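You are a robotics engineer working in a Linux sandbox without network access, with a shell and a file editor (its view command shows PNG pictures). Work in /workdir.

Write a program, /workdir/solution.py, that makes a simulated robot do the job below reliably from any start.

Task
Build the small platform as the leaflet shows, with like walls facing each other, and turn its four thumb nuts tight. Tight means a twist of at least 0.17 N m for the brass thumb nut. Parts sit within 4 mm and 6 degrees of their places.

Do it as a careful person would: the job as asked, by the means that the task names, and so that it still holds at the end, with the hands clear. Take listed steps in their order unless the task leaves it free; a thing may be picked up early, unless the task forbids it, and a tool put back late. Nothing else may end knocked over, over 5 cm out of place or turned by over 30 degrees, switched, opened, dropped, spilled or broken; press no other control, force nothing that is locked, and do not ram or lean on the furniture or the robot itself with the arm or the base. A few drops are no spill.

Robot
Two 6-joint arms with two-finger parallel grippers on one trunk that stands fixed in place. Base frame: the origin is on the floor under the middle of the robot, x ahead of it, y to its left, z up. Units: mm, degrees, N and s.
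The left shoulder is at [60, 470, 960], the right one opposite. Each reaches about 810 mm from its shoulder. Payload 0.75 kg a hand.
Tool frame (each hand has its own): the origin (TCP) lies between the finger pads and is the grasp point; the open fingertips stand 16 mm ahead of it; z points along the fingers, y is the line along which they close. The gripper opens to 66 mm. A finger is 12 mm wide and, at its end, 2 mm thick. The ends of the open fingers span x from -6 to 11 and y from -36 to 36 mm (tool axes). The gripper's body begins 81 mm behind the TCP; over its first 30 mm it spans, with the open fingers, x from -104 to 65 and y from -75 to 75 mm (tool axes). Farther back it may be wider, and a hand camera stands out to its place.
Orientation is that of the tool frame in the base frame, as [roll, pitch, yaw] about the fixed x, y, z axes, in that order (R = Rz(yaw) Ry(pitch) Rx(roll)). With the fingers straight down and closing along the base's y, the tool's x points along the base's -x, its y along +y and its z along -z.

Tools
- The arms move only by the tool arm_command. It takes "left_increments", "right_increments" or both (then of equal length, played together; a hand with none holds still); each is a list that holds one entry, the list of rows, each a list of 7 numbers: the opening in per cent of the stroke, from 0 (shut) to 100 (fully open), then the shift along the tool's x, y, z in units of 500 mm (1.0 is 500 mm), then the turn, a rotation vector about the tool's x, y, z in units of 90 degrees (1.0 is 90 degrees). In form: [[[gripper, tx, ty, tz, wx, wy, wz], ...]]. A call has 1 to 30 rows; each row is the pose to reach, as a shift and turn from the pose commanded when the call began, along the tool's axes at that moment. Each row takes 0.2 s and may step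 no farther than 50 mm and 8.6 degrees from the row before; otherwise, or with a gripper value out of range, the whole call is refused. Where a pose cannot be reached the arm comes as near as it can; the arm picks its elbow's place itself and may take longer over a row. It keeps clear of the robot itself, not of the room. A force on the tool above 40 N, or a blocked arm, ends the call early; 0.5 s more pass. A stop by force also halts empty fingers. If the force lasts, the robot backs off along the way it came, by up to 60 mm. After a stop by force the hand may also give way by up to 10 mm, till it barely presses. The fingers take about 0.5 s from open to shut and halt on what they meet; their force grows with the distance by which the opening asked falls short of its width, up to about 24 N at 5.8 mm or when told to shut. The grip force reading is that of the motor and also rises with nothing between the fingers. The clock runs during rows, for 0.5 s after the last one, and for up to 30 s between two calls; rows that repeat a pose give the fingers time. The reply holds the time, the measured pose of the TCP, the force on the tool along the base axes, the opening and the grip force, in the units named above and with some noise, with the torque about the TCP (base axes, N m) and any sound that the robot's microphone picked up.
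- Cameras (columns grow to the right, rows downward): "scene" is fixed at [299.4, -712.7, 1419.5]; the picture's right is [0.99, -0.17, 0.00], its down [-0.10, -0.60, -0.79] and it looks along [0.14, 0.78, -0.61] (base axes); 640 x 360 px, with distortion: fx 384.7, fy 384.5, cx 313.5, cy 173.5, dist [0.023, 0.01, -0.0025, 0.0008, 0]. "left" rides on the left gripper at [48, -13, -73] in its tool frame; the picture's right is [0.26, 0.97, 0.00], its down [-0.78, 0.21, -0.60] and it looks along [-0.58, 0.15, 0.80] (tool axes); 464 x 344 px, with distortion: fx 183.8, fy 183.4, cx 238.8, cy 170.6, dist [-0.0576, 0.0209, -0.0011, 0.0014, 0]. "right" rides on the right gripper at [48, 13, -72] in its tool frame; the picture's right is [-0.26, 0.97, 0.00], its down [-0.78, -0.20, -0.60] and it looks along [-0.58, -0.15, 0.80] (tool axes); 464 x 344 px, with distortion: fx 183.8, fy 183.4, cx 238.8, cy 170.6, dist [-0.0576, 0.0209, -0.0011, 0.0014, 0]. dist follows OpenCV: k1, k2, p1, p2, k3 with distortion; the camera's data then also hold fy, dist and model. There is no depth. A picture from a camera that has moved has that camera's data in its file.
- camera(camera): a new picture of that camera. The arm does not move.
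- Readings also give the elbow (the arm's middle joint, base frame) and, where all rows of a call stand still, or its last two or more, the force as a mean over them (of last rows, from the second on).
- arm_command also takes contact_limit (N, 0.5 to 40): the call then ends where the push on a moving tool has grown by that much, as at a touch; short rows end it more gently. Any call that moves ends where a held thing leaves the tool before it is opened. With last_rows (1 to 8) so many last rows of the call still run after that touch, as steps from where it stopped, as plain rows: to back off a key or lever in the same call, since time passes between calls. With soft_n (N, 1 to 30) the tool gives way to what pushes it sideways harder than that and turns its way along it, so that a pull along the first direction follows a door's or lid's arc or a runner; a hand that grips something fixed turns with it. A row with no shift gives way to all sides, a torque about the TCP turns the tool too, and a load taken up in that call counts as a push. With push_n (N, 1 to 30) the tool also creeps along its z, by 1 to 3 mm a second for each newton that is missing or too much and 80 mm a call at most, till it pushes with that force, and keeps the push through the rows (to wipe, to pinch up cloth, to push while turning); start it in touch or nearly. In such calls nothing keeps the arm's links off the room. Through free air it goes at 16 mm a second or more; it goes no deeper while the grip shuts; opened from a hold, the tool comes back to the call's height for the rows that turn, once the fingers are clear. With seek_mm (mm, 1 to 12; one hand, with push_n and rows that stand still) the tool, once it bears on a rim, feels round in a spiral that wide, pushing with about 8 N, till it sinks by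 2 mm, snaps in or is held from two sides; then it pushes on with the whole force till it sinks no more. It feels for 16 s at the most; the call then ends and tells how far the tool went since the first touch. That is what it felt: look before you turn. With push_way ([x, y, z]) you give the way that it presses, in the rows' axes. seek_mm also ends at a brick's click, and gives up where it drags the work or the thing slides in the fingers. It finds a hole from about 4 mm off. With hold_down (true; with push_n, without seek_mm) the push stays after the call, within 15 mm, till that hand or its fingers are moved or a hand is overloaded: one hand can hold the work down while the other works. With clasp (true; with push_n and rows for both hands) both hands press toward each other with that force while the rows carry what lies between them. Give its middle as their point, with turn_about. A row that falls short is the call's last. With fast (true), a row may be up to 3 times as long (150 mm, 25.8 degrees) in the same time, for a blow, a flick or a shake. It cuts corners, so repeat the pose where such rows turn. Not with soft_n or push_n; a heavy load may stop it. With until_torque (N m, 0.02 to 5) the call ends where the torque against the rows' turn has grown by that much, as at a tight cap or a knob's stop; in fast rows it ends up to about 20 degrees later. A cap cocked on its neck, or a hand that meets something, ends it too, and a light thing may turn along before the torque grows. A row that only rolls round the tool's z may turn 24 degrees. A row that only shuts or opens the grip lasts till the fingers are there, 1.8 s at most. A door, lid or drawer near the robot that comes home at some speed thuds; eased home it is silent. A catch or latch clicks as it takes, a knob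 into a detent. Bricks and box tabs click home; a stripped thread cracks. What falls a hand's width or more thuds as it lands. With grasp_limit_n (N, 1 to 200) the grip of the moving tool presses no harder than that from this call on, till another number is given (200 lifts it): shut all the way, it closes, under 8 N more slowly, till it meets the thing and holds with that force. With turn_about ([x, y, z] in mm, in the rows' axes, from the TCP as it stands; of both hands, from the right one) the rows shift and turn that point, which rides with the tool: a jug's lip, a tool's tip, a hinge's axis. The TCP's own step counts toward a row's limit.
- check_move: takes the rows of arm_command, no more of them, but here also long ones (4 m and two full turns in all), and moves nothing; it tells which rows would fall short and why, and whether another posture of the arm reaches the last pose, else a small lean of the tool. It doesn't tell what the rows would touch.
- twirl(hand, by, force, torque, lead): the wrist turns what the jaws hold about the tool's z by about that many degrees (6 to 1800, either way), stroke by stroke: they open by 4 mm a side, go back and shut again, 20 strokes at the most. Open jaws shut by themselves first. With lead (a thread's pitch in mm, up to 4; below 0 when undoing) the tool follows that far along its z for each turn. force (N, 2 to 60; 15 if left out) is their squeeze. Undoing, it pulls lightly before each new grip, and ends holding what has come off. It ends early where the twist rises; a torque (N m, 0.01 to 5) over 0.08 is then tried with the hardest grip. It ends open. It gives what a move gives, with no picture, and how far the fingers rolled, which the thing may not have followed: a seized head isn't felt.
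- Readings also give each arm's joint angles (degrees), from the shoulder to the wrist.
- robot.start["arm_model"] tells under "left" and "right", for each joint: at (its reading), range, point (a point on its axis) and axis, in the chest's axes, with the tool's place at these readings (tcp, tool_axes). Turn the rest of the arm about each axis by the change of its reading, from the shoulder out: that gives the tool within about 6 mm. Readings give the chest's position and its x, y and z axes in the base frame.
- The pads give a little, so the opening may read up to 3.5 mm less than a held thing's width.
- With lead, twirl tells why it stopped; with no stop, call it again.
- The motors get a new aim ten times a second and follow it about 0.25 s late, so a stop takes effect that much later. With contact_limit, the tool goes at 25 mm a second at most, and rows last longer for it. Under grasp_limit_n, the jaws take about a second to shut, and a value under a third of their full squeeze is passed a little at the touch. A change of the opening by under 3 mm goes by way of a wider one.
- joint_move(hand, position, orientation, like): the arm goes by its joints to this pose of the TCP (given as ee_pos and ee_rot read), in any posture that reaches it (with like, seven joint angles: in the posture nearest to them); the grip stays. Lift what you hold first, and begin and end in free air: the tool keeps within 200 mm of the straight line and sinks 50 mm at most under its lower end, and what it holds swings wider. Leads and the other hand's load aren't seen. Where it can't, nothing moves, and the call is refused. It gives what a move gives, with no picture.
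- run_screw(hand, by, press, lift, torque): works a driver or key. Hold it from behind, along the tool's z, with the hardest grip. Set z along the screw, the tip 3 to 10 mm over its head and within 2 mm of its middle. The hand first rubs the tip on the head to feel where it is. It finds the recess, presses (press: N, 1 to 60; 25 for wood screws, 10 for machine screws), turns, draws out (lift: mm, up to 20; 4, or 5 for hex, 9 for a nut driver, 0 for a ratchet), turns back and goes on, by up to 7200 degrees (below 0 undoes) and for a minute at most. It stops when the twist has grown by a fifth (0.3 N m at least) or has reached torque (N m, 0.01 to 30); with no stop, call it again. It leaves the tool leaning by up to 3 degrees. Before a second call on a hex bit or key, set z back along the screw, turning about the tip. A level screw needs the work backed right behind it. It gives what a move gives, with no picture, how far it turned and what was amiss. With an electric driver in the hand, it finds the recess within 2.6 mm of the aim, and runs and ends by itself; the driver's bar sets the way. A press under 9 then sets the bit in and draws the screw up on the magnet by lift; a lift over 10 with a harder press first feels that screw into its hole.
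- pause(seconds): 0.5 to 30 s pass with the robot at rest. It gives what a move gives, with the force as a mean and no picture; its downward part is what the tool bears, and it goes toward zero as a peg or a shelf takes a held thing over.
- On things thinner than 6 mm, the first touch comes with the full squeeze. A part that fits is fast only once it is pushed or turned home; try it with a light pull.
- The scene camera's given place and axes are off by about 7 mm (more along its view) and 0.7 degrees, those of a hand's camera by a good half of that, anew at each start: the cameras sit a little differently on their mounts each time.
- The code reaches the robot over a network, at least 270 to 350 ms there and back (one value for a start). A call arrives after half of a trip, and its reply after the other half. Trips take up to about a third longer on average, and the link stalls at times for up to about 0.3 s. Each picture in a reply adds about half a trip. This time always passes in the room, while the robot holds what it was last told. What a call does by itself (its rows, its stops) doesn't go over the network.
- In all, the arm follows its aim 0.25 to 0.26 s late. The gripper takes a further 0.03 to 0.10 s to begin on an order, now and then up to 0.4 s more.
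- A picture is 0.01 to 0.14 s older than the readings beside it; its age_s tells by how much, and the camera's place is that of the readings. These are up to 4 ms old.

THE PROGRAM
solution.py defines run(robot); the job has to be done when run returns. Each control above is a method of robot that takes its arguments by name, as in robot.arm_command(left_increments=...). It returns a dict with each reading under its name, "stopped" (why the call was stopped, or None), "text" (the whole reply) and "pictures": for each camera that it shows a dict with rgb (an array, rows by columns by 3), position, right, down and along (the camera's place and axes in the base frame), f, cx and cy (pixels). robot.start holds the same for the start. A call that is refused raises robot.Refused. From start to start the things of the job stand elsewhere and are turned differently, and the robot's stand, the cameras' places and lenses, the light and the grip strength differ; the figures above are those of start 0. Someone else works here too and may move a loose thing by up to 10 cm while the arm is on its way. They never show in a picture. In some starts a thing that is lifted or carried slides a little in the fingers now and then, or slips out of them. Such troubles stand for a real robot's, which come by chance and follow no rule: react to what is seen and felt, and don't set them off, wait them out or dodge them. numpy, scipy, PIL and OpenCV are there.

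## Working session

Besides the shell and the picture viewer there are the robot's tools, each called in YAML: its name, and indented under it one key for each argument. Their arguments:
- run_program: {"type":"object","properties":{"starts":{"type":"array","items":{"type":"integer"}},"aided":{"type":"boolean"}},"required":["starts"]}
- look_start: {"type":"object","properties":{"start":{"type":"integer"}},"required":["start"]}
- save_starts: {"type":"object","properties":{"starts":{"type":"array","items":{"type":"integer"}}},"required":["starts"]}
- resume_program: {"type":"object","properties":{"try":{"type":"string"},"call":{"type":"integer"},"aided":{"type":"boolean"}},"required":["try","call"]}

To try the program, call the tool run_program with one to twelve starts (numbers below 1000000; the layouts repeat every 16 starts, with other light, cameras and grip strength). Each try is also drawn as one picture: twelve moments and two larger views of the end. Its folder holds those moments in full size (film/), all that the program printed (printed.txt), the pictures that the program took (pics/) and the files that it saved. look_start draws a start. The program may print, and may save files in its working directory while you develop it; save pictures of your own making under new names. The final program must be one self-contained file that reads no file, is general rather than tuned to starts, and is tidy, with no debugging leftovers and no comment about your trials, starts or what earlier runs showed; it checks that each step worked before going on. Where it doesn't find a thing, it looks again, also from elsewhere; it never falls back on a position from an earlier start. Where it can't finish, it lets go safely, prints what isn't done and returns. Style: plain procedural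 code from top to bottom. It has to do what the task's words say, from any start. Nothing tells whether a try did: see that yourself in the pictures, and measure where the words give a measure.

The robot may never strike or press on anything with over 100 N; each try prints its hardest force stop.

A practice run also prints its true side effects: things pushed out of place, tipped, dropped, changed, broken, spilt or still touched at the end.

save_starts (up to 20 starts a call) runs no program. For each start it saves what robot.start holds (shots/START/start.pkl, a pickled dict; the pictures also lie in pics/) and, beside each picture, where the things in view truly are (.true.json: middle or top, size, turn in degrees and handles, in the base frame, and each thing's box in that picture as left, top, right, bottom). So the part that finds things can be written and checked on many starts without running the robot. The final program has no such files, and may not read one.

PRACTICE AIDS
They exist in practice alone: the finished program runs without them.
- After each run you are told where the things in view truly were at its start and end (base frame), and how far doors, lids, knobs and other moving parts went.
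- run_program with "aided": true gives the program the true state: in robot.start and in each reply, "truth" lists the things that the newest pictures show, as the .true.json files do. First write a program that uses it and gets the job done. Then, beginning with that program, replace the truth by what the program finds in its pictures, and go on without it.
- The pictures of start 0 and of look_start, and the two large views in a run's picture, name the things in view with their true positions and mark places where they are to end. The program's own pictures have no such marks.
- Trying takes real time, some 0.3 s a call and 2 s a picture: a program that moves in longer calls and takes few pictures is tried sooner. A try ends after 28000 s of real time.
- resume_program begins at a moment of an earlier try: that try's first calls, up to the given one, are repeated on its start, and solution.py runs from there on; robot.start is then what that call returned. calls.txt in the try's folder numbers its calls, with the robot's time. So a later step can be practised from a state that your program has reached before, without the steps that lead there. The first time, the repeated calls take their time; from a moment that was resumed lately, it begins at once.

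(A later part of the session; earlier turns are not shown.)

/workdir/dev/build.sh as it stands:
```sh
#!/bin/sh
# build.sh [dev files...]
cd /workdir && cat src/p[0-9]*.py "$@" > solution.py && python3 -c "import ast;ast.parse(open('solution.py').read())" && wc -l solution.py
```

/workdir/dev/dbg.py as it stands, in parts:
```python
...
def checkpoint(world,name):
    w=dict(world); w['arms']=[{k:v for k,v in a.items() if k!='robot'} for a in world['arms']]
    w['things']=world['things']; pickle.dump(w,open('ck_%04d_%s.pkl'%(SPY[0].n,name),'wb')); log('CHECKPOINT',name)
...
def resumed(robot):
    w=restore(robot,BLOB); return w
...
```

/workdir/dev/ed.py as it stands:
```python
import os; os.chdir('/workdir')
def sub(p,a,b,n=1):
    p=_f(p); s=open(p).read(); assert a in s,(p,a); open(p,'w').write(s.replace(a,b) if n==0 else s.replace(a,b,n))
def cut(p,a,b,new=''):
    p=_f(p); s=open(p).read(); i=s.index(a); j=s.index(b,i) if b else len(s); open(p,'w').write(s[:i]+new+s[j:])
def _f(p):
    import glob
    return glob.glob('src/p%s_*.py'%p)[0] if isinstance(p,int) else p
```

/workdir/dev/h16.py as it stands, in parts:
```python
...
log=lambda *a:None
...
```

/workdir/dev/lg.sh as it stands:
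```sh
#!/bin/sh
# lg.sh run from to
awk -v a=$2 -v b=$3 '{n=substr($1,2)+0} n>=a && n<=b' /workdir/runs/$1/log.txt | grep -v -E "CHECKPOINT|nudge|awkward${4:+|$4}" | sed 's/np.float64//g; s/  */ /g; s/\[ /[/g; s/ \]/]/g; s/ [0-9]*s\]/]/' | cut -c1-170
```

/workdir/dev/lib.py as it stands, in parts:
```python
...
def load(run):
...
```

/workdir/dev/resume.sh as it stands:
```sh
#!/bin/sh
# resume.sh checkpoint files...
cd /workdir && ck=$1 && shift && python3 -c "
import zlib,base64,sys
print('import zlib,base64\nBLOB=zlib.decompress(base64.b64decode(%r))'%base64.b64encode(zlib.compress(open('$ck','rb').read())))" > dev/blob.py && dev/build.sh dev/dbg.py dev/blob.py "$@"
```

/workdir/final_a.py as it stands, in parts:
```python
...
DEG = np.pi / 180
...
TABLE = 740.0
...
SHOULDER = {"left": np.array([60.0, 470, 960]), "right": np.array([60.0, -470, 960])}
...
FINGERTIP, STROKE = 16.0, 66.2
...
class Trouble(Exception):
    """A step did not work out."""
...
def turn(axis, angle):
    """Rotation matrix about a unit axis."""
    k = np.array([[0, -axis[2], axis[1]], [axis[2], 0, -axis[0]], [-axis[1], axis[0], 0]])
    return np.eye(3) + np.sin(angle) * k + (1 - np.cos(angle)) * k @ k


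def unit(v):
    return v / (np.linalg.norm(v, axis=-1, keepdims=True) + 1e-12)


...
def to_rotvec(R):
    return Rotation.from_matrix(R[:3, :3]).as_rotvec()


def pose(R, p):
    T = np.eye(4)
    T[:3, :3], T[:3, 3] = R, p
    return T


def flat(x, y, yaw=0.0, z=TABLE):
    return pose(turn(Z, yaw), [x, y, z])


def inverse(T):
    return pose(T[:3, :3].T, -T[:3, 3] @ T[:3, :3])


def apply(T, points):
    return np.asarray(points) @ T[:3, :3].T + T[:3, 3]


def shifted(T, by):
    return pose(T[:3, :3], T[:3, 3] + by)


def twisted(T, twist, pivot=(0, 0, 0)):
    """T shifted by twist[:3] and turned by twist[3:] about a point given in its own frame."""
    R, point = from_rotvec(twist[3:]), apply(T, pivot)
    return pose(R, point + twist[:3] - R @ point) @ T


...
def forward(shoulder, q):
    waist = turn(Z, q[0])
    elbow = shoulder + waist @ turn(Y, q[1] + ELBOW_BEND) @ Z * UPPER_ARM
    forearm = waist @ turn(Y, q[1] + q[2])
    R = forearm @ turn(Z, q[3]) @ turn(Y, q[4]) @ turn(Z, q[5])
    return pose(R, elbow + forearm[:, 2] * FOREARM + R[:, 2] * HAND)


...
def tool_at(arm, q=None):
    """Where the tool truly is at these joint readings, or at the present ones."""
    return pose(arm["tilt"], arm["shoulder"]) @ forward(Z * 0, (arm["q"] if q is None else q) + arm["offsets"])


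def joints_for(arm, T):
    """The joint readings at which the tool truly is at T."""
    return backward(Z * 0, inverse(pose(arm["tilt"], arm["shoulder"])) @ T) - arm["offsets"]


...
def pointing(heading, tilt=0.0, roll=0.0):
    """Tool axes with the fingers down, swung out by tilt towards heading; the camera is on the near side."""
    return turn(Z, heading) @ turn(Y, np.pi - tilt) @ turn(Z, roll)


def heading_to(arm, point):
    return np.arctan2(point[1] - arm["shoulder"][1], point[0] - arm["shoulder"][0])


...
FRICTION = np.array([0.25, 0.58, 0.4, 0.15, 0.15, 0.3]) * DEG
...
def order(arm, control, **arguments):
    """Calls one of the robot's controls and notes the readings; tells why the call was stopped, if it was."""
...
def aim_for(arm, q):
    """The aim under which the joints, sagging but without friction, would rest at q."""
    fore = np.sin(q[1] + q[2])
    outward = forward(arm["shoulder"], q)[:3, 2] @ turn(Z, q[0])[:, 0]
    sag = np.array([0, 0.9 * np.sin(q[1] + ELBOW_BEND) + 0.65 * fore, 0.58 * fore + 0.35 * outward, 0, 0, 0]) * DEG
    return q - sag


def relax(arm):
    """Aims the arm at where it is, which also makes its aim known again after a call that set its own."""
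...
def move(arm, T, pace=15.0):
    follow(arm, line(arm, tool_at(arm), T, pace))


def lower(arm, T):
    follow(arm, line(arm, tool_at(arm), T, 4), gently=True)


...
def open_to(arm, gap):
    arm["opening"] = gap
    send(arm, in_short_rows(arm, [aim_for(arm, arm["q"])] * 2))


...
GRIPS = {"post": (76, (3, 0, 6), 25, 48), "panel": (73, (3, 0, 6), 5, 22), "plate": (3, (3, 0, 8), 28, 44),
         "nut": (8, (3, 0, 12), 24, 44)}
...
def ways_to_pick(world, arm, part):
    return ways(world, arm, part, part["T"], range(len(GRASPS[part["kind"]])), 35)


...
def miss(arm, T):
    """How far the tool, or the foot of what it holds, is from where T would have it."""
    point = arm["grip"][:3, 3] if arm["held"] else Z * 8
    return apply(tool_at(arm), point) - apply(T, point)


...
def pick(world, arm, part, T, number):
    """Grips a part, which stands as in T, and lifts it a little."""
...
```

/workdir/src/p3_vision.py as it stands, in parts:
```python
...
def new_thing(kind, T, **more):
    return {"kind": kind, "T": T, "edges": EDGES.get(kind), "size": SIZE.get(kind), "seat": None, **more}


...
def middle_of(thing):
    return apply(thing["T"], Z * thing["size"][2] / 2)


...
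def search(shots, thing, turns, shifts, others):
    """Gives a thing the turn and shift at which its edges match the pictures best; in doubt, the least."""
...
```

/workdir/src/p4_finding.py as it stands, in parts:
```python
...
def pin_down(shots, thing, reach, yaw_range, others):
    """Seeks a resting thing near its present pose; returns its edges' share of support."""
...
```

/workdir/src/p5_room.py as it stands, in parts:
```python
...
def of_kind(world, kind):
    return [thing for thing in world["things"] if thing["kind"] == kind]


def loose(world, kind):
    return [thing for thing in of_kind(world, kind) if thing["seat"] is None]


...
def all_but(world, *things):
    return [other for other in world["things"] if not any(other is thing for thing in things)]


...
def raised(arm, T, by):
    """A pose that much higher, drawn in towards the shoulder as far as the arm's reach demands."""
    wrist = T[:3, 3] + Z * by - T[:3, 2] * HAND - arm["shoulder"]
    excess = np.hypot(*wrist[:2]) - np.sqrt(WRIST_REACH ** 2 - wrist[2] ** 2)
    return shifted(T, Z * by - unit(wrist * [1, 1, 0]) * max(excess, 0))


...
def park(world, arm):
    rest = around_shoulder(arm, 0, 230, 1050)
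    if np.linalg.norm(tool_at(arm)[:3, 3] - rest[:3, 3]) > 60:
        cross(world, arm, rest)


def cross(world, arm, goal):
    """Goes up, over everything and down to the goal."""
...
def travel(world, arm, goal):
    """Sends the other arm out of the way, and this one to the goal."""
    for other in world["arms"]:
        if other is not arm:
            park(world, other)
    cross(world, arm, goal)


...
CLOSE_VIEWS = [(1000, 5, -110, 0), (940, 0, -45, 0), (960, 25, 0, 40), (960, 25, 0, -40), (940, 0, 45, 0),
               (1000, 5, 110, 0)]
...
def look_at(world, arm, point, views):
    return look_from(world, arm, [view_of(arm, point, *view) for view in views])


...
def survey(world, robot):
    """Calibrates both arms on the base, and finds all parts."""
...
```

View /workdir/runs/037_start112/film.png

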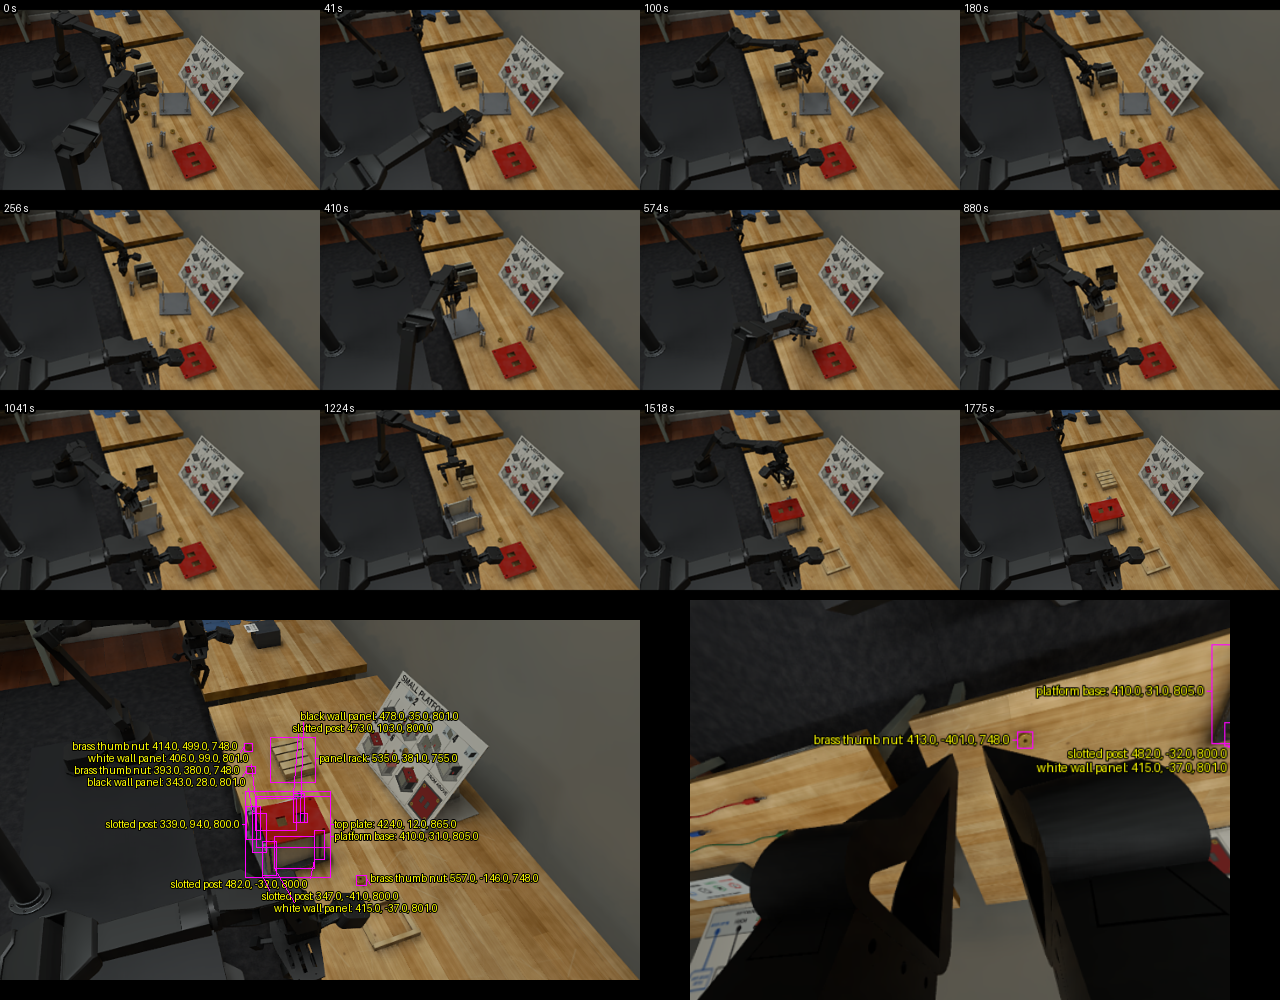

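```bash
cd /workdir
ls runs/037_start112 runs/037_start112/film; grep -n -i -E "left the tool|stopped" runs/037_start112/calls.txt | head; sed -n 1,3p runs/037_start112/calls.txt; ls runs/037_start112/pics | sort -n | tail -40 | tr '\n' ' '
```

```text
runs/037_start112:
calls.txt
film
film.png
pics
printed.txt
solution.py

runs/037_start112/film:
00_0s.png
01_41s.png
02_100s.png
03_180s.png
04_256s.png
05_410s.png
06_574s.png
07_880s.png
08_1041s.png
09_1224s.png
10_1518s.png
11_1775s.png
1 1.2 s pause
2 2.3 s joint_move
3 3.6 s pause
680_left.json 680_left.png 682_left.json 682_left.png 684_left.json 684_left.png 686_left.json 686_left.png 690_left.json 690_left.png 695_left.json 695_left.png 697_left.json 697_left.png 699_left.json 699_left.png 701_left.json 701_left.png 704_left.json 704_left.png 710_left.json 710_left.png 712_left.json 712_left.png 714_left.json 714_left.png 716_left.json 716_left.png 719_left.json 719_left.png 724_left.json 724_left.png 727_left.json 727_left.png 729_left.json 729_left.png 731_left.json 731_left.png 734_left.json 734_left.png 
```

```bash
cd /workdir; python3 - <<'E'
import glob,re
for f in sorted(glob.glob('runs/0[23]*/log.txt')):
    L=open(f).read().split('\n'); last=None; drop=False; done=False
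    for l in L:
        if re.search(r'\] pick ',l): last=l.split()[3]; drop=False; done=False
        if 'DROP' in l: drop=True
        if last and not drop and not done and ('left the tool' in l or re.search('is not in the fingers$',l)):
            m=re.search(r'row (\d+)',l); print(f[5:-8],last,m.group(1) if m else '-',end=' | '); done=True
E
python3 -c "import cv2;print(cv2.__version__)"; for r in runs/032_start*; do echo $r $(grep -m1 -B3 "plan panel" $r/log.txt | grep CHECKPOINT | tail -1 | cut -d' ' -f1) $(grep -m1 -B3 "plan plate" $r/log.txt | grep CHECKPOINT | tail -1| cut -d' ' -f1); done; python3 - <<'E'
import pickle
f=open('/workdir/runs/035_start90/log.pkl','rb')
while True:
    c=pickle.load(f)
    if c['name']=='camera' and any('wall' in t['name'] for t in c['r'].get('truth',[])): print([t for t in c['r']['truth'] if 'wall' in t['name']][0]); break
E
```

```text
024_start4 nut - | 025_start6 post - | 028_start32 nut 7 | 029_start34 panel 8 | 029_start39 nut - | 029_start40 nut 7 | 029_start46 post 9 | 029_start46 nut - | 029_start47 nut - | 032_start34 post 10 | 032_start54 nut - | 032_start55 plate - | 033_start67 nut - | 033_start72 nut - | 033_start73 nut - | 033_start73 nut - | 033_start73 nut - | 033_start73 nut - | 034_start74 nut 9 | 034_start76 nut - | 035_start100 nut - | 035_start100 post 8 | 035_start92 post 9 | 4.12.0
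runs/032_start34
runs/032_start49 [295 [486
runs/032_start51 [282 [425
runs/032_start52 [371 [526
runs/032_start53 [297 [441
runs/032_start54 [437
runs/032_start55 [297 [443
runs/032_start57 [228 [373
runs/032_start59 [229 [368
runs/032_start61 [277 [429
runs/032_start62 [275 [430
runs/032_start63 [258 [462
{'name': 'white wall panel', 'centre': [412.0, 441.0, 795.0], 'size': [120.0, 5.0, 95.0], 'yaw': 1.0, 'tilt': 0, 'foot_top_z': [748.0, 843.0]}
```

```bash
cd /workdir; cat > dev/x31.py <<'E'
# panel drops in travel: where do they land?
_send=send; DROP={'row':None}
def send(arm,aims,gently=False):
    k=DROP['row']
    if k is None or not arm['held']: return _send(arm,aims,gently)
    DROP['row']=None; k=min(k,len(aims)-1); aims=aims[:k+1]
    sh=SHOULDER[arm['name']]; back=inverse(forward(sh,arm['aim'])); steps=[back@forward(sh,a) for a in aims]
    rows=[[0.0 if i<k-2 else (GRIPS[arm['held']['kind']][2]+5)*1.5]+(s[:3,3]/500).tolist()+(to_rotvec(s)/(90*DEG)).tolist() for i,s in enumerate(steps)]
    order(arm,'arm_command',**{arm['name']+'_increments':[rows]}); relax(arm); open_to(arm,0)
    log('===== DROP',arm['held']['kind'],k)
    raise Trouble('practice drop')
E
cat > dev/x32.py <<'E'
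def main(robot):
    world={"arms": [], "things": [], "surveyed": False}; survey(world,robot); rng=np.random.default_rng(int(world['base']['T'][0,3]*100))
    checkpoint(world,'go'); rack=of_kind(world,'rack')[0]; seen=[]
    for part in sorted(loose(world,'panel'),key=lambda p:p['colour']!='white'):
        arm=world['arms'][0]; ws=ways_to_pick(world,arm,part)
        if not ws: continue
        n=min(ws,key=lambda n:ws[n][0]); home=part['T']
        try:
            pick(world,arm,part,ws[n][1],n)
            DROP['row']=int(rng.choice([7,8,9,9,10,11,14])); 
            travel(world,arm,pose(pointing(heading_to(arm,[360,80]),0,rng.uniform(-60,60)*DEG),[360,80,980]))
        except Trouble as t:
            log('TROUBLE',t)
            if 'practice' not in str(t): continue
        arm['held']=None; world['things']=all_but(world,part)
        robot.truths=[]; look_at(world,arm,middle_of(rack)+Z*40,CLOSE_VIEWS[1:4]); robot.camera(camera='scene')
        for c,t in {tuple(t['centre']):t for ts in robot.truths for t in ts if 'wall' in t['name']}.items():
            loc=apply(inverse(rack['T']),c)
            if (t['tilt']>3 or abs(c[2]-795)>2 or abs(loc[0])>10) and all(np.linalg.norm(np.subtract(c,s))>3 for s in seen):
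                seen.append(c); log('LIES',t['name'][:5],c,'in rack frame',loc.round(),'tilt',t['tilt'],t['foot_top_z'])
        checkpoint(world,'dropped')
    park(world,arm); robot.camera(camera='scene'); checkpoint(world,'end')
E
dev/build.sh dev/dbg.py dev/x31.py dev/x32.py
```

```text
2324 solution.py
```

run_program:
  starts: [0,1,3,5,7,9,10,14]
  aided: true

```text
start 0: the program ran to its end; ended at 273 s after 129 calls; force stops 0; side effects: none; picture: runs/038_start0/film.png
truly, at the start (base frame, mm): platform base middle [629.0, 114.0, 805.0], turned 162.0 degrees; slotted post middle [703.0, -185.0, 790.0], turned 110.0 degrees; slotted post middle [462.0, -140.0, 790.0], turned 53.0 degrees; slotted post middle [384.0, -180.0, 790.0], turned 93.0 degrees; slotted post middle [464.0, -2.0, 790.0], turned -15.0 degrees; white wall panel middle [534.0, 441.0, 795.0], turned 1.0 degrees; black wall panel middle [535.0, 401.0, 795.0], turned 1.0 degrees; black wall panel middle [536.0, 321.0, 795.0], turned 1.0 degrees; white wall panel middle [535.0, 361.0, 795.0], turned 1.0 degrees; top plate middle [570.0, -277.0, 759.0], turned -88.0 degrees; brass thumb nut middle [445.0, 96.0, 748.0], turned 90.0 degrees; brass thumb nut middle [451.0, 163.0, 748.0], turned -175.0 degrees; brass thumb nut middle [540.0, -81.0, 748.0], turned 131.0 degrees; brass thumb nut middle [558.0, -145.0, 748.0], turned 67.0 degrees; panel rack middle [535.0, 381.0, 755.0], turned -89.0 degrees
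truly, at the end (base frame, mm): platform base middle [629.0, 114.0, 805.0], turned 162.0 degrees; slotted post middle [703.0, -185.0, 790.0], turned 110.0 degrees; slotted post middle [462.0, -140.0, 790.0], turned 53.0 degrees; slotted post middle [384.0, -180.0, 790.0], turned 93.0 degrees; slotted post middle [464.0, -2.0, 790.0], turned -15.0 degrees; white wall panel middle [510.0, 339.0, 808.0], turned 1.0 degrees; black wall panel middle [387.0, 246.0, 747.0], turned 4.0 degrees; black wall panel middle [534.0, 319.0, 796.0], turned 1.0 degrees; white wall panel middle [417.0, 229.0, 742.0], turned -53.0 degrees; top plate middle [570.0, -277.0, 759.0], turned -88.0 degrees; brass thumb nut middle [445.0, 96.0, 748.0], turned 90.0 degrees; brass thumb nut middle [451.0, 163.0, 748.0], turned -173.0 degrees; brass thumb nut middle [540.0, -81.0, 748.0], turned 131.0 degrees; brass thumb nut middle [558.0, -145.0, 748.0], turned 67.0 degrees; panel rack middle [535.0, 381.0, 755.0], turned -89.0 degrees

start 1: the program ran to its end; ended at 302 s after 142 calls; force stops 0; side effects: kit wall was dropped, not set down; kit wall was dropped, not set down; kit wall was dropped, not set down; kit wall was dropped, not set down; picture: runs/038_start1/film.png
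truly, at the start (base frame, mm): platform base middle [498.0, -3.0, 805.0], turned 142.0 degrees; slotted post middle [288.0, -148.0, 790.0], turned -106.0 degrees; slotted post middle [389.0, -251.0, 790.0], turned 4.0 degrees; slotted post middle [439.0, -168.0, 790.0], turned -29.0 degrees; slotted post middle [459.0, -223.0, 790.0], turned -137.0 degrees; white wall panel middle [500.0, 317.0, 795.0], turned -9.0 degrees; black wall panel middle [494.0, 277.0, 795.0], turned -9.0 degrees; black wall panel middle [481.0, 198.0, 795.0], turned -9.0 degrees; white wall panel middle [488.0, 238.0, 795.0], turned -9.0 degrees; top plate middle [467.0, -384.0, 759.0], turned -76.0 degrees; brass thumb nut middle [295.0, 294.0, 748.0], turned -32.0 degrees; brass thumb nut middle [302.0, 88.0, 748.0], turned 166.0 degrees; brass thumb nut middle [293.0, -310.0, 748.0], turned -9.0 degrees; brass thumb nut middle [556.0, -199.0, 748.0], turned -97.0 degrees; plate rest middle [467.0, -384.0, 748.0], turned -76.0 degrees; panel rack middle [491.0, 258.0, 755.0], turned -99.0 degrees
truly, at the end (base frame, mm): platform base middle [498.0, -3.0, 805.0], turned 142.0 degrees; slotted post middle [288.0, -148.0, 790.0], turned -106.0 degrees; slotted post middle [389.0, -251.0, 790.0], turned 4.0 degrees; slotted post middle [439.0, -168.0, 790.0], turned -29.0 degrees; slotted post middle [459.0, -223.0, 790.0], turned -137.0 degrees; white wall panel middle [370.0, 345.0, 742.0], turned -44.0 degrees; black wall panel middle [378.0, 147.0, 742.0], turned -22.0 degrees; black wall panel middle [363.0, 96.0, 758.0], turned 0.0 degrees; white wall panel middle [349.0, 130.0, 755.0], turned -3.0 degrees; top plate middle [467.0, -384.0, 759.0], turned -76.0 degrees; brass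 thumb nut middle [293.0, -310.0, 748.0], turned -9.0 degrees; brass thumb nut middle [556.0, -199.0, 748.0], turned -97.0 degrees; plate rest middle [467.0, -384.0, 748.0], turned -76.0 degrees; panel rack middle [491.0, 255.0, 755.0], turned -99.0 degrees

start 3: the program ran to its end; ended at 290 s after 137 calls; force stops 0; side effects: kit wall was dropped, not set down; kit wall was dropped, not set down; kit wall was dropped, not set down; picture: runs/038_start3/film.png
truly, at the start (base frame, mm): platform base middle [468.0, 16.0, 805.0], turned -94.0 degrees; slotted post middle [531.0, -173.0, 790.0], turned 3.0 degrees; slotted post middle [487.0, -118.0, 790.0], turned 44.0 degrees; slotted post middle [350.0, -306.0, 790.0], turned -78.0 degrees; slotted post middle [283.0, -86.0, 790.0], turned -30.0 degrees; white wall panel middle [408.0, 288.0, 795.0], turned -1.0 degrees; black wall panel middle [407.0, 248.0, 795.0], turned -1.0 degrees; black wall panel middle [406.0, 168.0, 795.0], turned -1.0 degrees; white wall panel middle [407.0, 208.0, 795.0], turned -1.0 degrees; top plate middle [570.0, -403.0, 759.0], turned -102.0 degrees; brass thumb nut middle [318.0, 55.0, 748.0], turned 40.0 degrees; brass thumb nut middle [526.0, 153.0, 748.0], turned -131.0 degrees; brass thumb nut middle [640.0, -161.0, 748.0], turned 88.0 degrees; brass thumb nut middle [591.0, -193.0, 748.0], turned 31.0 degrees; panel rack middle [407.0, 228.0, 755.0], turned -91.0 degrees; plate rest middle [570.0, -403.0, 748.0], turned -102.0 degrees
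truly, at the end (base frame, mm): platform base middle [468.0, 15.0, 805.0], turned -93.0 degrees; slotted post middle [531.0, -173.0, 790.0], turned 3.0 degrees; slotted post middle [487.0, -118.0, 790.0], turned 44.0 degrees; slotted post middle [350.0, -306.0, 790.0], turned -78.0 degrees; slotted post middle [283.0, -86.0, 790.0], turned -30.0 degrees; white wall panel middle [430.0, 135.0, 769.0], turned -4.0 degrees; black wall panel middle [423.0, 131.0, 778.0], turned -27.0 degrees; black wall panel middle [395.0, 135.0, 774.0], turned 9.0 degrees; top plate middle [570.0, -403.0, 759.0], turned -102.0 degrees; brass thumb nut middle [526.0, 153.0, 748.0], turned -131.0 degrees; brass thumb nut middle [640.0, -161.0, 748.0], turned 88.0 degrees; brass thumb nut middle [591.0, -193.0, 748.0], turned 31.0 degrees; panel rack middle [407.0, 234.0, 755.0], turned -91.0 degrees; plate rest middle [570.0, -403.0, 748.0], turned -102.0 degrees

start 5: the program ran to its end; ended at 274 s after 137 calls; force stops 0; side effects: kit wall was dropped, not set down; kit wall was dropped, not set down; kit wall was dropped, not set down; kit wall was dropped, not set down; picture: runs/038_start5/film.png
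truly, at the start (base frame, mm): platform base middle [554.0, 116.0, 805.0], turned 102.0 degrees; slotted post middle [380.0, -201.0, 790.0], turned -172.0 degrees; slotted post middle [395.0, -142.0, 790.0], turned -93.0 degrees; slotted post middle [315.0, -161.0, 790.0], turned -97.0 degrees; slotted post middle [299.0, 102.0, 790.0], turned 28.0 degrees; white wall panel middle [490.0, 402.0, 795.0], turned -13.0 degrees; black wall panel middle [481.0, 363.0, 795.0], turned -13.0 degrees; black wall panel middle [463.0, 285.0, 795.0], turned -13.0 degrees; white wall panel middle [472.0, 324.0, 795.0], turned -13.0 degrees; top plate middle [395.0, -335.0, 759.0], turned -107.0 degrees; brass thumb nut middle [370.0, 221.0, 748.0], turned -25.0 degrees; brass thumb nut middle [359.0, 380.0, 748.0], turned -175.0 degrees; brass thumb nut middle [502.0, -35.0, 748.0], turned -69.0 degrees; brass thumb nut middle [417.0, -91.0, 748.0], turned -3.0 degrees; plate rest middle [395.0, -335.0, 748.0], turned -107.0 degrees; panel rack middle [477.0, 344.0, 755.0], turned -103.0 degrees
truly, at the end (base frame, mm): platform base middle [554.0, 116.0, 805.0], turned 102.0 degrees; slotted post middle [380.0, -201.0, 790.0], turned -172.0 degrees; slotted post middle [395.0, -142.0, 790.0], turned -93.0 degrees; slotted post middle [315.0, -161.0, 790.0], turned -97.0 degrees; slotted post middle [299.0, 102.0, 790.0], turned 27.0 degrees; white wall panel middle [615.0, 296.0, 742.0], turned 169.0 degrees; black wall panel middle [472.0, 319.0, 795.0], turned -13.0 degrees; black wall panel middle [261.0, 276.0, 742.0], turned 100.0 degrees; white wall panel middle [383.0, 82.0, 742.0], turned -84.0 degrees; top plate middle [395.0, -335.0, 759.0], turned -107.0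 degrees; brass thumb nut middle [371.0, 221.0, 748.0], turned -25.0 degrees; brass thumb nut middle [359.0, 380.0, 748.0], turned -175.0 degrees; brass thumb nut middle [502.0, -35.0, 748.0], turned -69.0 degrees; brass thumb nut middle [417.0, -91.0, 748.0], turned -3.0 degrees; panel rack middle [476.0, 341.0, 755.0], turned -103.0 degrees

start 7: the program ran to its end; ended at 282 s after 138 calls; force stops 0; side effects: kit wall was dropped, not set down; kit wall was dropped, not set down; kit wall was dropped, not set down; kit wall was dropped, not set down; picture: runs/038_start7/film.png
truly, at the start (base frame, mm): platform base middle [504.0, 149.0, 805.0], turned 8.0 degrees; slotted post middle [347.0, -40.0, 790.0], turned -85.0 degrees; slotted post middle [302.0, 120.0, 790.0], turned -119.0 degrees; slotted post middle [595.0, 15.0, 790.0], turned -21.0 degrees; slotted post middle [354.0, 232.0, 790.0], turned 131.0 degrees; white wall panel middle [525.0, 441.0, 795.0], turned -12.0 degrees; black wall panel middle [516.0, 402.0, 795.0], turned -12.0 degrees; black wall panel middle [499.0, 324.0, 795.0], turned -12.0 degrees; white wall panel middle [508.0, 363.0, 795.0], turned -12.0 degrees; top plate middle [401.0, -218.0, 759.0], turned -80.0 degrees; brass thumb nut middle [409.0, 314.0, 748.0], turned 96.0 degrees; brass thumb nut middle [321.0, 71.0, 748.0], turned -24.0 degrees; brass thumb nut middle [232.0, -92.0, 748.0], turned 99.0 degrees; brass thumb nut middle [280.0, -43.0, 748.0], turned 30.0 degrees; panel rack middle [512.0, 382.0, 755.0], turned -102.0 degrees; leaflet middle [743.0, 128.0, 873.0], turned -87.0 degrees
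truly, at the end (base frame, mm): platform base middle [504.0, 148.0, 805.0], turned 8.0 degrees; slotted post middle [347.0, -40.0, 790.0], turned -85.0 degrees; slotted post middle [302.0, 120.0, 790.0], turned -119.0 degrees; slotted post middle [595.0, 15.0, 790.0], turned -21.0 degrees; slotted post middle [354.0, 232.0, 790.0], turned 131.0 degrees; white wall panel middle [466.0, 256.0, 755.0], turned -12.0 degrees; black wall panel middle [483.0, 227.0, 765.0], turned -51.0 degrees; black wall panel middle [445.0, 194.0, 805.0], turned -51.0 degrees; white wall panel middle [607.0, 260.0, 760.0], turned 100.0 degrees; top plate middle [401.0, -218.0, 759.0], turned -80.0 degrees; brass thumb nut middle [406.0, 317.0, 748.0], turned 100.0 degrees; brass thumb nut middle [321.0, 71.0, 748.0], turned -24.0 degrees; brass thumb nut middle [232.0, -92.0, 748.0], turned 99.0 degrees; brass thumb nut middle [280.0, -43.0, 748.0], turned 30.0 degrees; panel rack middle [512.0, 382.0, 755.0], turned -102.0 degrees

start 9: the program ran to its end; ended at 284 s after 136 calls; force stops 0; side effects: kit wall was dropped, not set down; kit wall was dropped, not set down; kit wall was dropped, not set down; kit wall was dropped, not set down; picture: runs/038_start9/film.png
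truly, at the start (base frame, mm): platform base middle [386.0, 65.0, 805.0], turned 106.0 degrees; slotted post middle [557.0, -198.0, 790.0], turned 131.0 degrees; slotted post middle [519.0, -90.0, 790.0], turned -142.0 degrees; slotted post middle [434.0, -76.0, 790.0], turned 82.0 degrees; slotted post middle [405.0, -122.0, 790.0], turned 176.0 degrees; white wall panel middle [414.0, 397.0, 795.0], turned -18.0 degrees; black wall panel middle [402.0, 359.0, 795.0], turned -18.0 degrees; black wall panel middle [377.0, 283.0, 795.0], turned -18.0 degrees; white wall panel middle [390.0, 321.0, 795.0], turned -18.0 degrees; top plate middle [345.0, -339.0, 759.0], turned -81.0 degrees; brass thumb nut middle [271.0, 208.0, 748.0], turned -91.0 degrees; brass thumb nut middle [526.0, 212.0, 748.0], turned 154.0 degrees; brass thumb nut middle [480.0, -177.0, 748.0], turned 92.0 degrees; brass thumb nut middle [327.0, -146.0, 748.0], turned -57.0 degrees; panel rack middle [396.0, 340.0, 755.0], turned -108.0 degrees; leaflet middle [726.0, 55.0, 873.0], turned -89.0 degrees
truly, at the end (base frame, mm): platform base middle [386.0, 65.0, 805.0], turned 106.0 degrees; slotted post middle [557.0, -198.0, 790.0], turned 131.0 degrees; slotted post middle [519.0, -90.0, 790.0], turned -142.0 degrees; slotted post middle [434.0, -76.0, 790.0], turned 82.0 degrees; slotted post middle [405.0, -122.0, 790.0], turned 176.0 degrees; white wall panel middle [427.0, 457.0, 758.0], turned -18.0 degrees; black wall panel middle [405.0, 333.0, 808.0], turned -18.0 degrees; black wall panel middle [317.0, 206.0, 754.0], turned -41.0 degrees; white wall panel middle [391.0, 315.0, 795.0], turned -18.0 degrees; top plate middle [345.0, -339.0, 759.0], turned -81.0 degrees;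 brass thumb nut middle [526.0, 212.0, 748.0], turned 154.0 degrees; brass thumb nut middle [480.0, -177.0, 748.0], turned 92.0 degrees; brass thumb nut middle [327.0, -146.0, 748.0], turned -57.0 degrees; panel rack middle [395.0, 338.0, 755.0], turned -108.0 degrees

start 10: the program ran to its end; ended at 284 s after 136 calls; force stops 0; side effects: kit wall was dropped, not set down; kit wall was dropped, not set down; kit wall was dropped, not set down; kit wall was dropped, not set down; picture: runs/038_start10/film.png
truly, at the start (base frame, mm): platform base middle [471.0, 108.0, 805.0], turned -89.0 degrees; slotted post middle [313.0, -75.0, 790.0], turned 133.0 degrees; slotted post middle [451.0, -62.0, 790.0], turned 59.0 degrees; slotted post middle [629.0, 73.0, 790.0], turned 163.0 degrees; slotted post middle [400.0, -112.0, 790.0], turned -129.0 degrees; white wall panel middle [411.0, 441.0, 795.0], turned 2.0 degrees; black wall panel middle [412.0, 401.0, 795.0], turned 2.0 degrees; black wall panel middle [415.0, 321.0, 795.0], turned 2.0 degrees; white wall panel middle [414.0, 361.0, 795.0], turned 2.0 degrees; top plate middle [536.0, -292.0, 759.0], turned -95.0 degrees; brass thumb nut middle [309.0, 187.0, 748.0], turned 164.0 degrees; brass thumb nut middle [578.0, 281.0, 748.0], turned 46.0 degrees; brass thumb nut middle [559.0, -25.0, 748.0], turned -108.0 degrees; brass thumb nut middle [333.0, -184.0, 748.0], turned 119.0 degrees; panel rack middle [413.0, 381.0, 755.0], turned -88.0 degrees
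truly, at the end (base frame, mm): platform base middle [470.0, 108.0, 805.0], turned -89.0 degrees; slotted post middle [313.0, -75.0, 790.0], turned 133.0 degrees; slotted post middle [451.0, -62.0, 790.0], turned 59.0 degrees; slotted post middle [629.0, 73.0, 790.0], turned 163.0 degrees; slotted post middle [400.0, -112.0, 790.0], turned -129.0 degrees; white wall panel middle [282.0, 139.0, 752.0], turned 65.0 degrees; black wall panel middle [496.0, 401.0, 793.0], turned 2.0 degrees; black wall panel middle [388.0, 238.0, 752.0], turned 10.0 degrees; white wall panel middle [318.0, 285.0, 742.0], turned -74.0 degrees; top plate middle [536.0, -292.0, 759.0], turned -95.0 degrees; brass thumb nut middle [309.0, 188.0, 748.0], turned 163.0 degrees; brass thumb nut middle [578.0, 281.0, 748.0], turned 46.0 degrees; brass thumb nut middle [559.0, -25.0, 748.0], turned -108.0 degrees; brass thumb nut middle [333.0, -184.0, 748.0], turned 119.0 degrees; panel rack middle [413.0, 380.0, 755.0], turned -89.0 degrees

start 14: the program ran to its end; ended at 266 s after 131 calls; force stops 0; side effects: kit wall was dropped, not set down; kit wall was dropped, not set down; kit wall was dropped, not set down; picture: runs/038_start14/film.png
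truly, at the start (base frame, mm): platform base middle [476.0, 174.0, 805.0], turned -96.0 degrees; slotted post middle [273.0, -132.0, 790.0], turned -12.0 degrees; slotted post middle [563.0, -37.0, 790.0], turned 25.0 degrees; slotted post middle [493.0, 36.0, 790.0], turned -60.0 degrees; slotted post middle [396.0, -18.0, 790.0], turned -120.0 degrees; white wall panel middle [418.0, 490.0, 795.0], turned 35.0 degrees; black wall panel middle [441.0, 457.0, 795.0], turned 35.0 degrees; black wall panel middle [487.0, 392.0, 795.0], turned 35.0 degrees; white wall panel middle [464.0, 425.0, 795.0], turned 35.0 degrees; top plate middle [489.0, -278.0, 759.0], turned -96.0 degrees; brass thumb nut middle [643.0, 417.0, 748.0], turned 73.0 degrees; brass thumb nut middle [329.0, 357.0, 748.0], turned -130.0 degrees; brass thumb nut middle [329.0, -140.0, 748.0], turned -152.0 degrees; brass thumb nut middle [432.0, -146.0, 748.0], turned -107.0 degrees; panel rack middle [452.0, 441.0, 755.0], turned -55.0 degrees; leaflet middle [724.0, 116.0, 873.0], turned -85.0 degrees
truly, at the end (base frame, mm): platform base middle [476.0, 174.0, 805.0], turned -96.0 degrees; slotted post middle [273.0, -132.0, 790.0], turned -12.0 degrees; slotted post middle [563.0, -37.0, 790.0], turned 25.0 degrees; slotted post middle [493.0, 36.0, 790.0], turned -60.0 degrees; slotted post middle [396.0, -18.0, 790.0], turned -120.0 degrees; white wall panel middle [432.0, 410.0, 794.0], turned 36.0 degrees; black wall panel middle [326.0, 164.0, 750.0], turned 54.0 degrees; black wall panel middle [488.0, 392.0, 803.0], turned 36.0 degrees; white wall panel middle [470.0, 383.0, 817.0], turned 36.0 degrees; top plate middle [489.0, -278.0, 759.0], turned -96.0 degrees; brass thumb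 nut middle [643.0, 417.0, 748.0], turned 73.0 degrees; brass thumb nut middle [329.0, 357.0, 748.0], turned -130.0 degrees; brass thumb nut middle [329.0, -140.0, 748.0], turned -152.0 degrees; brass thumb nut middle [432.0, -146.0, 748.0], turned -107.0 degrees; panel rack middle [450.0, 445.0, 755.0], turned -54.0 degrees
```

```bash
cd /workdir; for r in runs/038_*; do echo $r; grep -E "DROP|LIES|TROUBLE" $r/log.txt | grep -v practice | sed 's/^\[[0-9]* [0-9]*s\]//; s/===== DROP panel/\nrow/; s/\.0//g; s/  */ /g; s/in rack frame//; s/LIES//' | tr -d '\n' | sed 's/row/\n row/g' | cut -c1-150; echo; done | grep -v '^ *$'
```

```text
runs/038_start0
 row 9  white (418, 229, 742)  [-117. -150. 2.] tilt 90 [740, 745] 
 row 9  white (510, 339, 808)  [-23. -43. 68.] tilt 29 [765, 851]  black (535, 318, 795)  [ 2. -64. 55.] tilt 4 [748, 843] TROUBLE something is in the
 row 11  black (387, 246, 747)  [-148. -133. 7.] tilt 90 [745, 750]
runs/038_start1
 row 9  white (370, 345, 742)  [141. -71. 2.] tilt 90 [740, 745]  black (494, 275, 795)  [ 6. -24. 55.] tilt 4 [748, 843] 
 row 8  black (481, 196, 795)  [ 6. 56. 55.] tilt 4 [748, 843]  white (460, 209, 816)  [29. 47. 76.] tilt 15 [770, 863] 
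 row 10  black (470, 214, 815)  [20. 41. 75.] tilt 22 [770, 860] 
 row 11  black (378, 147, 742)  [ 99. 122. 2.] tilt 90 [740, 745]  white (349, 130, 755)  [124. 144. 15.] tilt 90 [745, 764]  black (363, 96, 758)  [1
runs/038_start10
 row 9  black (419, 319, 795)  [ 3. -63. 55.] tilt 4 [748, 843]  white (318, 285, 742)  [-99. -95. 2.] tilt 90 [740, 745] 
 row 14  white (283, 144, 752)  [-137. -235. 12.] tilt 90 [740, 764] 
 row 11  white (282, 139, 752)  [-138. -240. 12.] tilt 90 [740, 764]  black (388, 238, 752)  [ -30. -143. 12.] tilt 84 [743, 761] 
 row 7  black (496, 401, 793)  [81. 18. 53.] tilt 5 [740, 845]
runs/038_start14
 row 8  white (466, 389, 817)  [-23. -54. 77.] tilt 6 [770, 865] 
 row 9  white (434, 405, 802)  [-39. -22. 62.] tilt 49 [769, 835]  black (489, 390, 795)  [ -3. -66. 55.] tilt 4 [748, 843]  white (468, 386, 816)  [-
 row 14  white (432, 410, 794)  [-38. -17. 54.] tilt 59 [767, 820]  black (326, 164, 750)  [-267. -155. 10.] tilt 84 [740, 760]  black (488, 392, 803)
runs/038_start3
 row 14  white (265, 388, 742)  [-142. 157. 2.] tilt 90 [740, 745] 
 row 14  white (430, 130, 783)  [ 28. -98. 43.] tilt 54 [753, 813]  black (405, 171, 795)  [ 2. -58. 55.] tilt 4 [748, 843] 
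 row 7  white (430, 134, 769)  [ 28. -94. 29.] tilt 75 [753, 785]  black (398, 136, 775)  [ -4. -93. 35.] tilt 105 [757, 792] 
 row 9  black (423, 131, 778)  [ 21. -97. 38.] tilt 77 [758, 799]  black (395, 135, 774)  [ -7. -94. 34.] tilt 105 [756, 791]
runs/038_start5
 row 10  white (615, 296, 742)  [-142. 18. 2.] tilt 90 [740, 745] 
 row 14  white (383, 82, 742)  [ 37. 278. 2.] tilt 90 [740, 745] 
 row 9  black (469, 310, 809)  [ 3. 37. 69.] tilt 19 [763, 854]  black (461, 283, 795)  [ 5. 65. 55.] tilt 4 [748, 843] 
 row 9  black (472, 319, 795)  [ 3. 28. 55.] tilt 4 [748, 843]  black (261, 276, 742)  [199. 116. 2.] tilt 90 [740, 745]
runs/038_start7
 row 11  white (468, 256, 753)  [ 18. 131. 13.] tilt 81 [740, 766] 
 row 10  black (496, 327, 796)  [ 7. 55. 56.] tilt 4 [748, 843]  white (607, 260, 760)  [-116. 95. 20.] tilt 84 [740, 780] 
 row 9  black (489, 329, 817)  [14. 55. 77.] tilt 10 [770, 864]  black (495, 322, 795)  [ 7. 60. 55.] tilt 4 [748, 843] 
 row 11  black (483, 227, 765)  [ -3. 156. 25.] tilt 85 [755, 775]  black (445, 194, 805)  [ 26. 197. 65.] tilt 4 [754, 856]
runs/038_start9
 row 7  white (427, 456, 759)  [ 6. -119. 19.] tilt 111 [739, 778] 
 row 8  black (377, 280, 795)  [-1. 64. 55.] tilt 4 [748, 843]  white (388, 307, 809)  [-3. 35. 69.] tilt 19 [763, 854] 
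 row 8  black (399, 313, 813)  [-12. 26. 73.] tilt 27 [770, 857] 
 row 10  black (405, 333, 808)  [-11. 5. 68.] tilt 29 [765, 850]  black (317, 206, 754)  [ 33. 153. 14.] tilt 78 [739, 768]  white (391, 315, 795)  [-
```

```bash
cd /workdir; ls runs/038_start0/ck*; cat > dev/x33a.py <<'E'
def lying_truth(robot,near):
    robot.camera(camera='left'); c=[t for t in robot.truth if 'wall' in t['name']]
    if not c: robot.camera(camera='scene'); c=[t for t in robot.truth if 'wall' in t['name']]
    t=min(c,key=lambda t:np.linalg.norm(np.subtract(t['centre'],near))); return t
def tell(robot,near,*a):
    t=lying_truth(robot,near); log(*a,t['centre'],t['yaw'],t['tilt'],t['foot_top_z'])
def locate_flat(world,robot,arm,near):
    shots=look_at(world,arm,np.array(near,float),CLOSE_VIEWS[1:3]); t=lying_truth(robot,near)
    T=flat(*t['centre'][:2],t['yaw']*DEG)@pose(turn(X,90*DEG),[0,47.5,2.5]); p=new_thing('panel',T)
    log('flat',t['centre'],t['yaw'],pin_down(shots,p,12,4*DEG,world['things']),middle_of(p)); return p
def edge_pose(arm,tip,n,beta,gap):
    """finger A's inner tip edge at tip; hand leaning by beta away from the edge"""
    best=None
    for s in (1,-1):
        R=turn(np.cross(n,Z),beta)@np.c_[np.cross(s*n,-Z),s*n,-Z]; T=pose(R,tip-R@[3,s*gap/2,16]); q=joints_for(arm,pose(np.c_[np.cross(s*n,-Z),s*n,-Z],tip))
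        if best is None or abs(q[5])<best[0]: best=abs(q[5]),T
    return best[1]
def rows_with(arm,path,gaps):
    path, lead, aims = np.array([arm["q"]] + list(path)), np.zeros(6), []
    for before, q in zip(path, path[1:]):
        lead = np.clip(lead + (q - before) / (0.1 * DEG), -1, 1)
        aims.append(aim_for(arm, q) + FRICTION * lead)
    sh=SHOULDER[arm['name']]; back=inverse(forward(sh,arm['aim'])); steps=[back@forward(sh,a) for a in aims]
    rows=[[float(np.clip(100*g/STROKE,0,100))]+(s[:3,3]/500).tolist()+(to_rotvec(s)/(90*DEG)).tolist() for g,s in zip(gaps,steps)]
    stop=order(arm,'arm_command',**{arm['name']+'_increments':[rows]}); arm['aim']=aims[-1]; arm['opening']=gaps[-1]
    if stop: relax(arm)
E
cat > dev/x33.py <<'E'
def main(robot):
    world=resumed(robot); arm=world['arms'][0]; near=[418,229,742]
    # A: push and rise
    p=locate_flat(world,robot,arm,near); c=middle_of(p); n=p['T'][:3,2]; n=n*np.sign(n@(c-arm['shoulder'])); e=c+n*47.5; e[2]=TABLE
    log('n',n)
    travel(world,arm,edge_pose(arm,e+n*8+Z*40,n,8*DEG,66)); lower(arm,edge_pose(arm,e+n*8-Z*2,n,8*DEG,66)); log(miss(arm,edge_pose(arm,e+n*8,n,8*DEG,66)),arm['force'])
    move(arm,edge_pose(arm,e-n*5,n,8*DEG,66),3); tell(robot,near,'pushed',miss(arm,edge_pose(arm,e,n,8*DEG,66)))
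    move(arm,edge_pose(arm,e-n*25+Z*14,n,8*DEG,66),2); tell(robot,near,'A',miss(arm,edge_pose(arm,e,n,8*DEG,66)))
    move(arm,raised(arm,tool_at(arm),60))
    # C: corner pinch
    p=locate_flat(world,robot,arm,near); c=middle_of(p); n=p['T'][:3,2]; n=n*np.sign(n@(c-arm['shoulder'])); a=np.cross(Z,n)
    corner=c+n*47.5+a*60; corner[2]=TABLE; d=unit(n+a); cl=unit(n-a)
    T=edge_pose(arm,corner-d*12,cl,0,0); travel(world,arm,shifted(T,Z*40)); lower(arm,shifted(T,-Z*1)); log(miss(arm,T))
    open_to(arm,0); tell(robot,near,'C shut',arm['gap'])
    move(arm,shifted(T,Z*30),5); tell(robot,near,'C lifted',arm['gap'])
    move(arm,shifted(T,Z*3),5); open_to(arm,66); move(arm,raised(arm,tool_at(arm),60))
    # B: press, close slowly, turn about the far edge
    p=locate_flat(world,robot,arm,near); c=middle_of(p); n=p['T'][:3,2]; n=n*np.sign(n@(c-arm['shoulder'])); e=c+n*47.5; e[2]=TABLE
    T=edge_pose(arm,e+n*3+Z*1,n,3.5*DEG,66); travel(world,arm,shifted(T,Z*40)); lower(arm,shifted(T,-Z*5)); log(miss(arm,T),arm['force'])
    rows_with(arm,[joints_for(arm,shifted(T,-Z*5))]*4,np.linspace(63,58,4)); tell(robot,near,'B shut',arm['gap'])
    piv=apply(inverse(T),e-n*95)
    for k in range(3):
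        rows_with(arm,[joints_for(arm,twisted(T,np.r_[-Z*5,np.cross(n,Z)*th*DEG],piv)) for th in np.linspace(10*k+1,10*k+10,10)],np.linspace(55-6*k,52-6*k,10)); tell(robot,near,'B',k,arm['gap'],arm['force'])
    move(arm,raised(arm,tool_at(arm),60))
E
dev/resume.sh $(ls runs/038_start0/ck*dropped* | head -1) dev/x33a.py dev/x33.py
```

```text
runs/038_start0/ck_0059_go.pkl
runs/038_start0/ck_0077_dropped.pkl
runs/038_start0/ck_0097_dropped.pkl
runs/038_start0/ck_0127_dropped.pkl
runs/038_start0/ck_0129_end.pkl
2343 solution.py
```

resume_program:
  try: "038_start0"
  call: 77
  aided: true

```text
start 0: the program ran to its end; ended at 270 s after 44 calls; force stops 0; side effects: none; picture: runs/039_start0/film.png
truly, at the start (base frame, mm): platform base middle [629.0, 114.0, 805.0], turned 162.0 degrees; slotted post middle [703.0, -185.0, 790.0], turned 110.0 degrees; slotted post middle [462.0, -140.0, 790.0], turned 53.0 degrees; slotted post middle [384.0, -180.0, 790.0], turned 93.0 degrees; slotted post middle [464.0, -2.0, 790.0], turned -15.0 degrees; white wall panel middle [534.0, 441.0, 795.0], turned 1.0 degrees; black wall panel middle [535.0, 401.0, 795.0], turned 1.0 degrees; black wall panel middle [536.0, 321.0, 795.0], turned 1.0 degrees; white wall panel middle [535.0, 361.0, 795.0], turned 1.0 degrees; top plate middle [570.0, -277.0, 759.0], turned -88.0 degrees; brass thumb nut middle [445.0, 96.0, 748.0], turned 90.0 degrees; brass thumb nut middle [451.0, 163.0, 748.0], turned -175.0 degrees; brass thumb nut middle [540.0, -81.0, 748.0], turned 131.0 degrees; brass thumb nut middle [558.0, -145.0, 748.0], turned 67.0 degrees; panel rack middle [535.0, 381.0, 755.0], turned -89.0 degrees
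truly, at the end (base frame, mm): platform base middle [629.0, 114.0, 805.0], turned 162.0 degrees; slotted post middle [703.0, -185.0, 790.0], turned 110.0 degrees; slotted post middle [462.0, -140.0, 790.0], turned 53.0 degrees; slotted post middle [384.0, -180.0, 790.0], turned 93.0 degrees; slotted post middle [464.0, -2.0, 790.0], turned -15.0 degrees; white wall panel middle [534.0, 441.0, 795.0], turned 1.0 degrees; black wall panel middle [535.0, 401.0, 795.0], turned 1.0 degrees; black wall panel middle [537.0, 321.0, 796.0], turned 1.0 degrees; white wall panel middle [413.0, 193.0, 742.0], turned -49.0 degrees; top plate middle [570.0, -277.0, 759.0], turned -88.0 degrees; brass thumb nut middle [445.0, 96.0, 748.0], turned 90.0 degrees; brass thumb nut middle [461.0, 138.0, 748.0], turned -167.0 degrees; brass thumb nut middle [540.0, -81.0, 748.0], turned 131.0 degrees; brass thumb nut middle [558.0, -145.0, 748.0], turned 67.0 degrees; panel rack middle [535.0, 381.0, 755.0], turned -89.0 degrees
```

```bash
cd /workdir; dev/lg.sh 039_start0 0 999
```

```text
[5] flat [418.0, 229.0, 742.0] -53.0 0.8926133770141987 [414.13 229.58 742.5]
[5] n [0.8 0.6 -0.]
[7] STOPPED arm_command stopped in row 11 (left hand): the force on the tool changed by as much as was asked; the commanded pose now lies on the row's line, as far along 
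[7] TEXT stopped in row 11 (left hand): the force on the tool changed by as much as was asked; the commanded pose now lies on the row's line, as far along as the tool got
[8] [3.21 -1.07 14.71] [0.3 -0.3 1.9]
[10] pushed [9.29 2.81 14.54] [420.0, 227.0, 742.0] -53.0 90 [740.0, 745.0]
[12] A [-19.37 -13.95 14.7] [406.0, 221.0, 742.0] -49.0 90 [740.0, 745.0]
[18] flat [406.0, 221.0, 742.0] -49.0 0.9005469254268205 [402.43 221.41 742.5]
[20] [-0.39 0.68 0.05]
[22] C shut 0.0 [405.0, 192.0, 742.0] -48.0 90 [740.0, 745.0]
[24] C lifted 0.0 [405.0, 192.0, 742.0] -48.0 90 [740.0, 745.0]
[32] flat [405.0, 192.0, 742.0] -48.0 0.8856513664309658 [401.52 192.3 742.5]
[34] STOPPED arm_command stopped in row 13 (left hand): the force on the tool changed by as much as was asked; the commanded pose now lies on the row's line, as far along
[34] TEXT stopped in row 13 (left hand): the force on the tool changed by as much as was asked; the commanded pose now lies on the row's line, as far along as the tool go
[35] [2.45 -2.45 8.4] [-0.9 0. 0.5]
[37] B shut 58.2 [411.0, 188.0, 742.0] -48.0 90 [740.0, 745.0]
[39] B 0 52.6 [2.8 -3.8 1.9] [413.0, 191.0, 742.0] -48.0 90 [740.0, 745.0]
[41] B 1 46.3 [-0.7 1.6 1.3] [413.0, 193.0, 742.0] -49.0 90 [740.0, 745.0]
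[43] B 2 40.1 [-1.5 3.6 0.9] [413.0, 193.0, 742.0] -49.0 90 [740.0, 745.0]
[44] END cpu 1
```

```bash
cd /workdir; sed -i 's/R=turn(np.cross(n,Z),beta)@/R=turn(np.cross(n,Z),-beta)@/' dev/x33a.py; python3 - <<'E'
exec(open('/workdir/dev/ed.py').read())
cut('dev/x33.py','    # C: corner','    # B: press')
E
dev/resume.sh runs/038_start0/ck_0077_dropped.pkl dev/x33a.py dev/x33.py
```

```text
2336 solution.py
```

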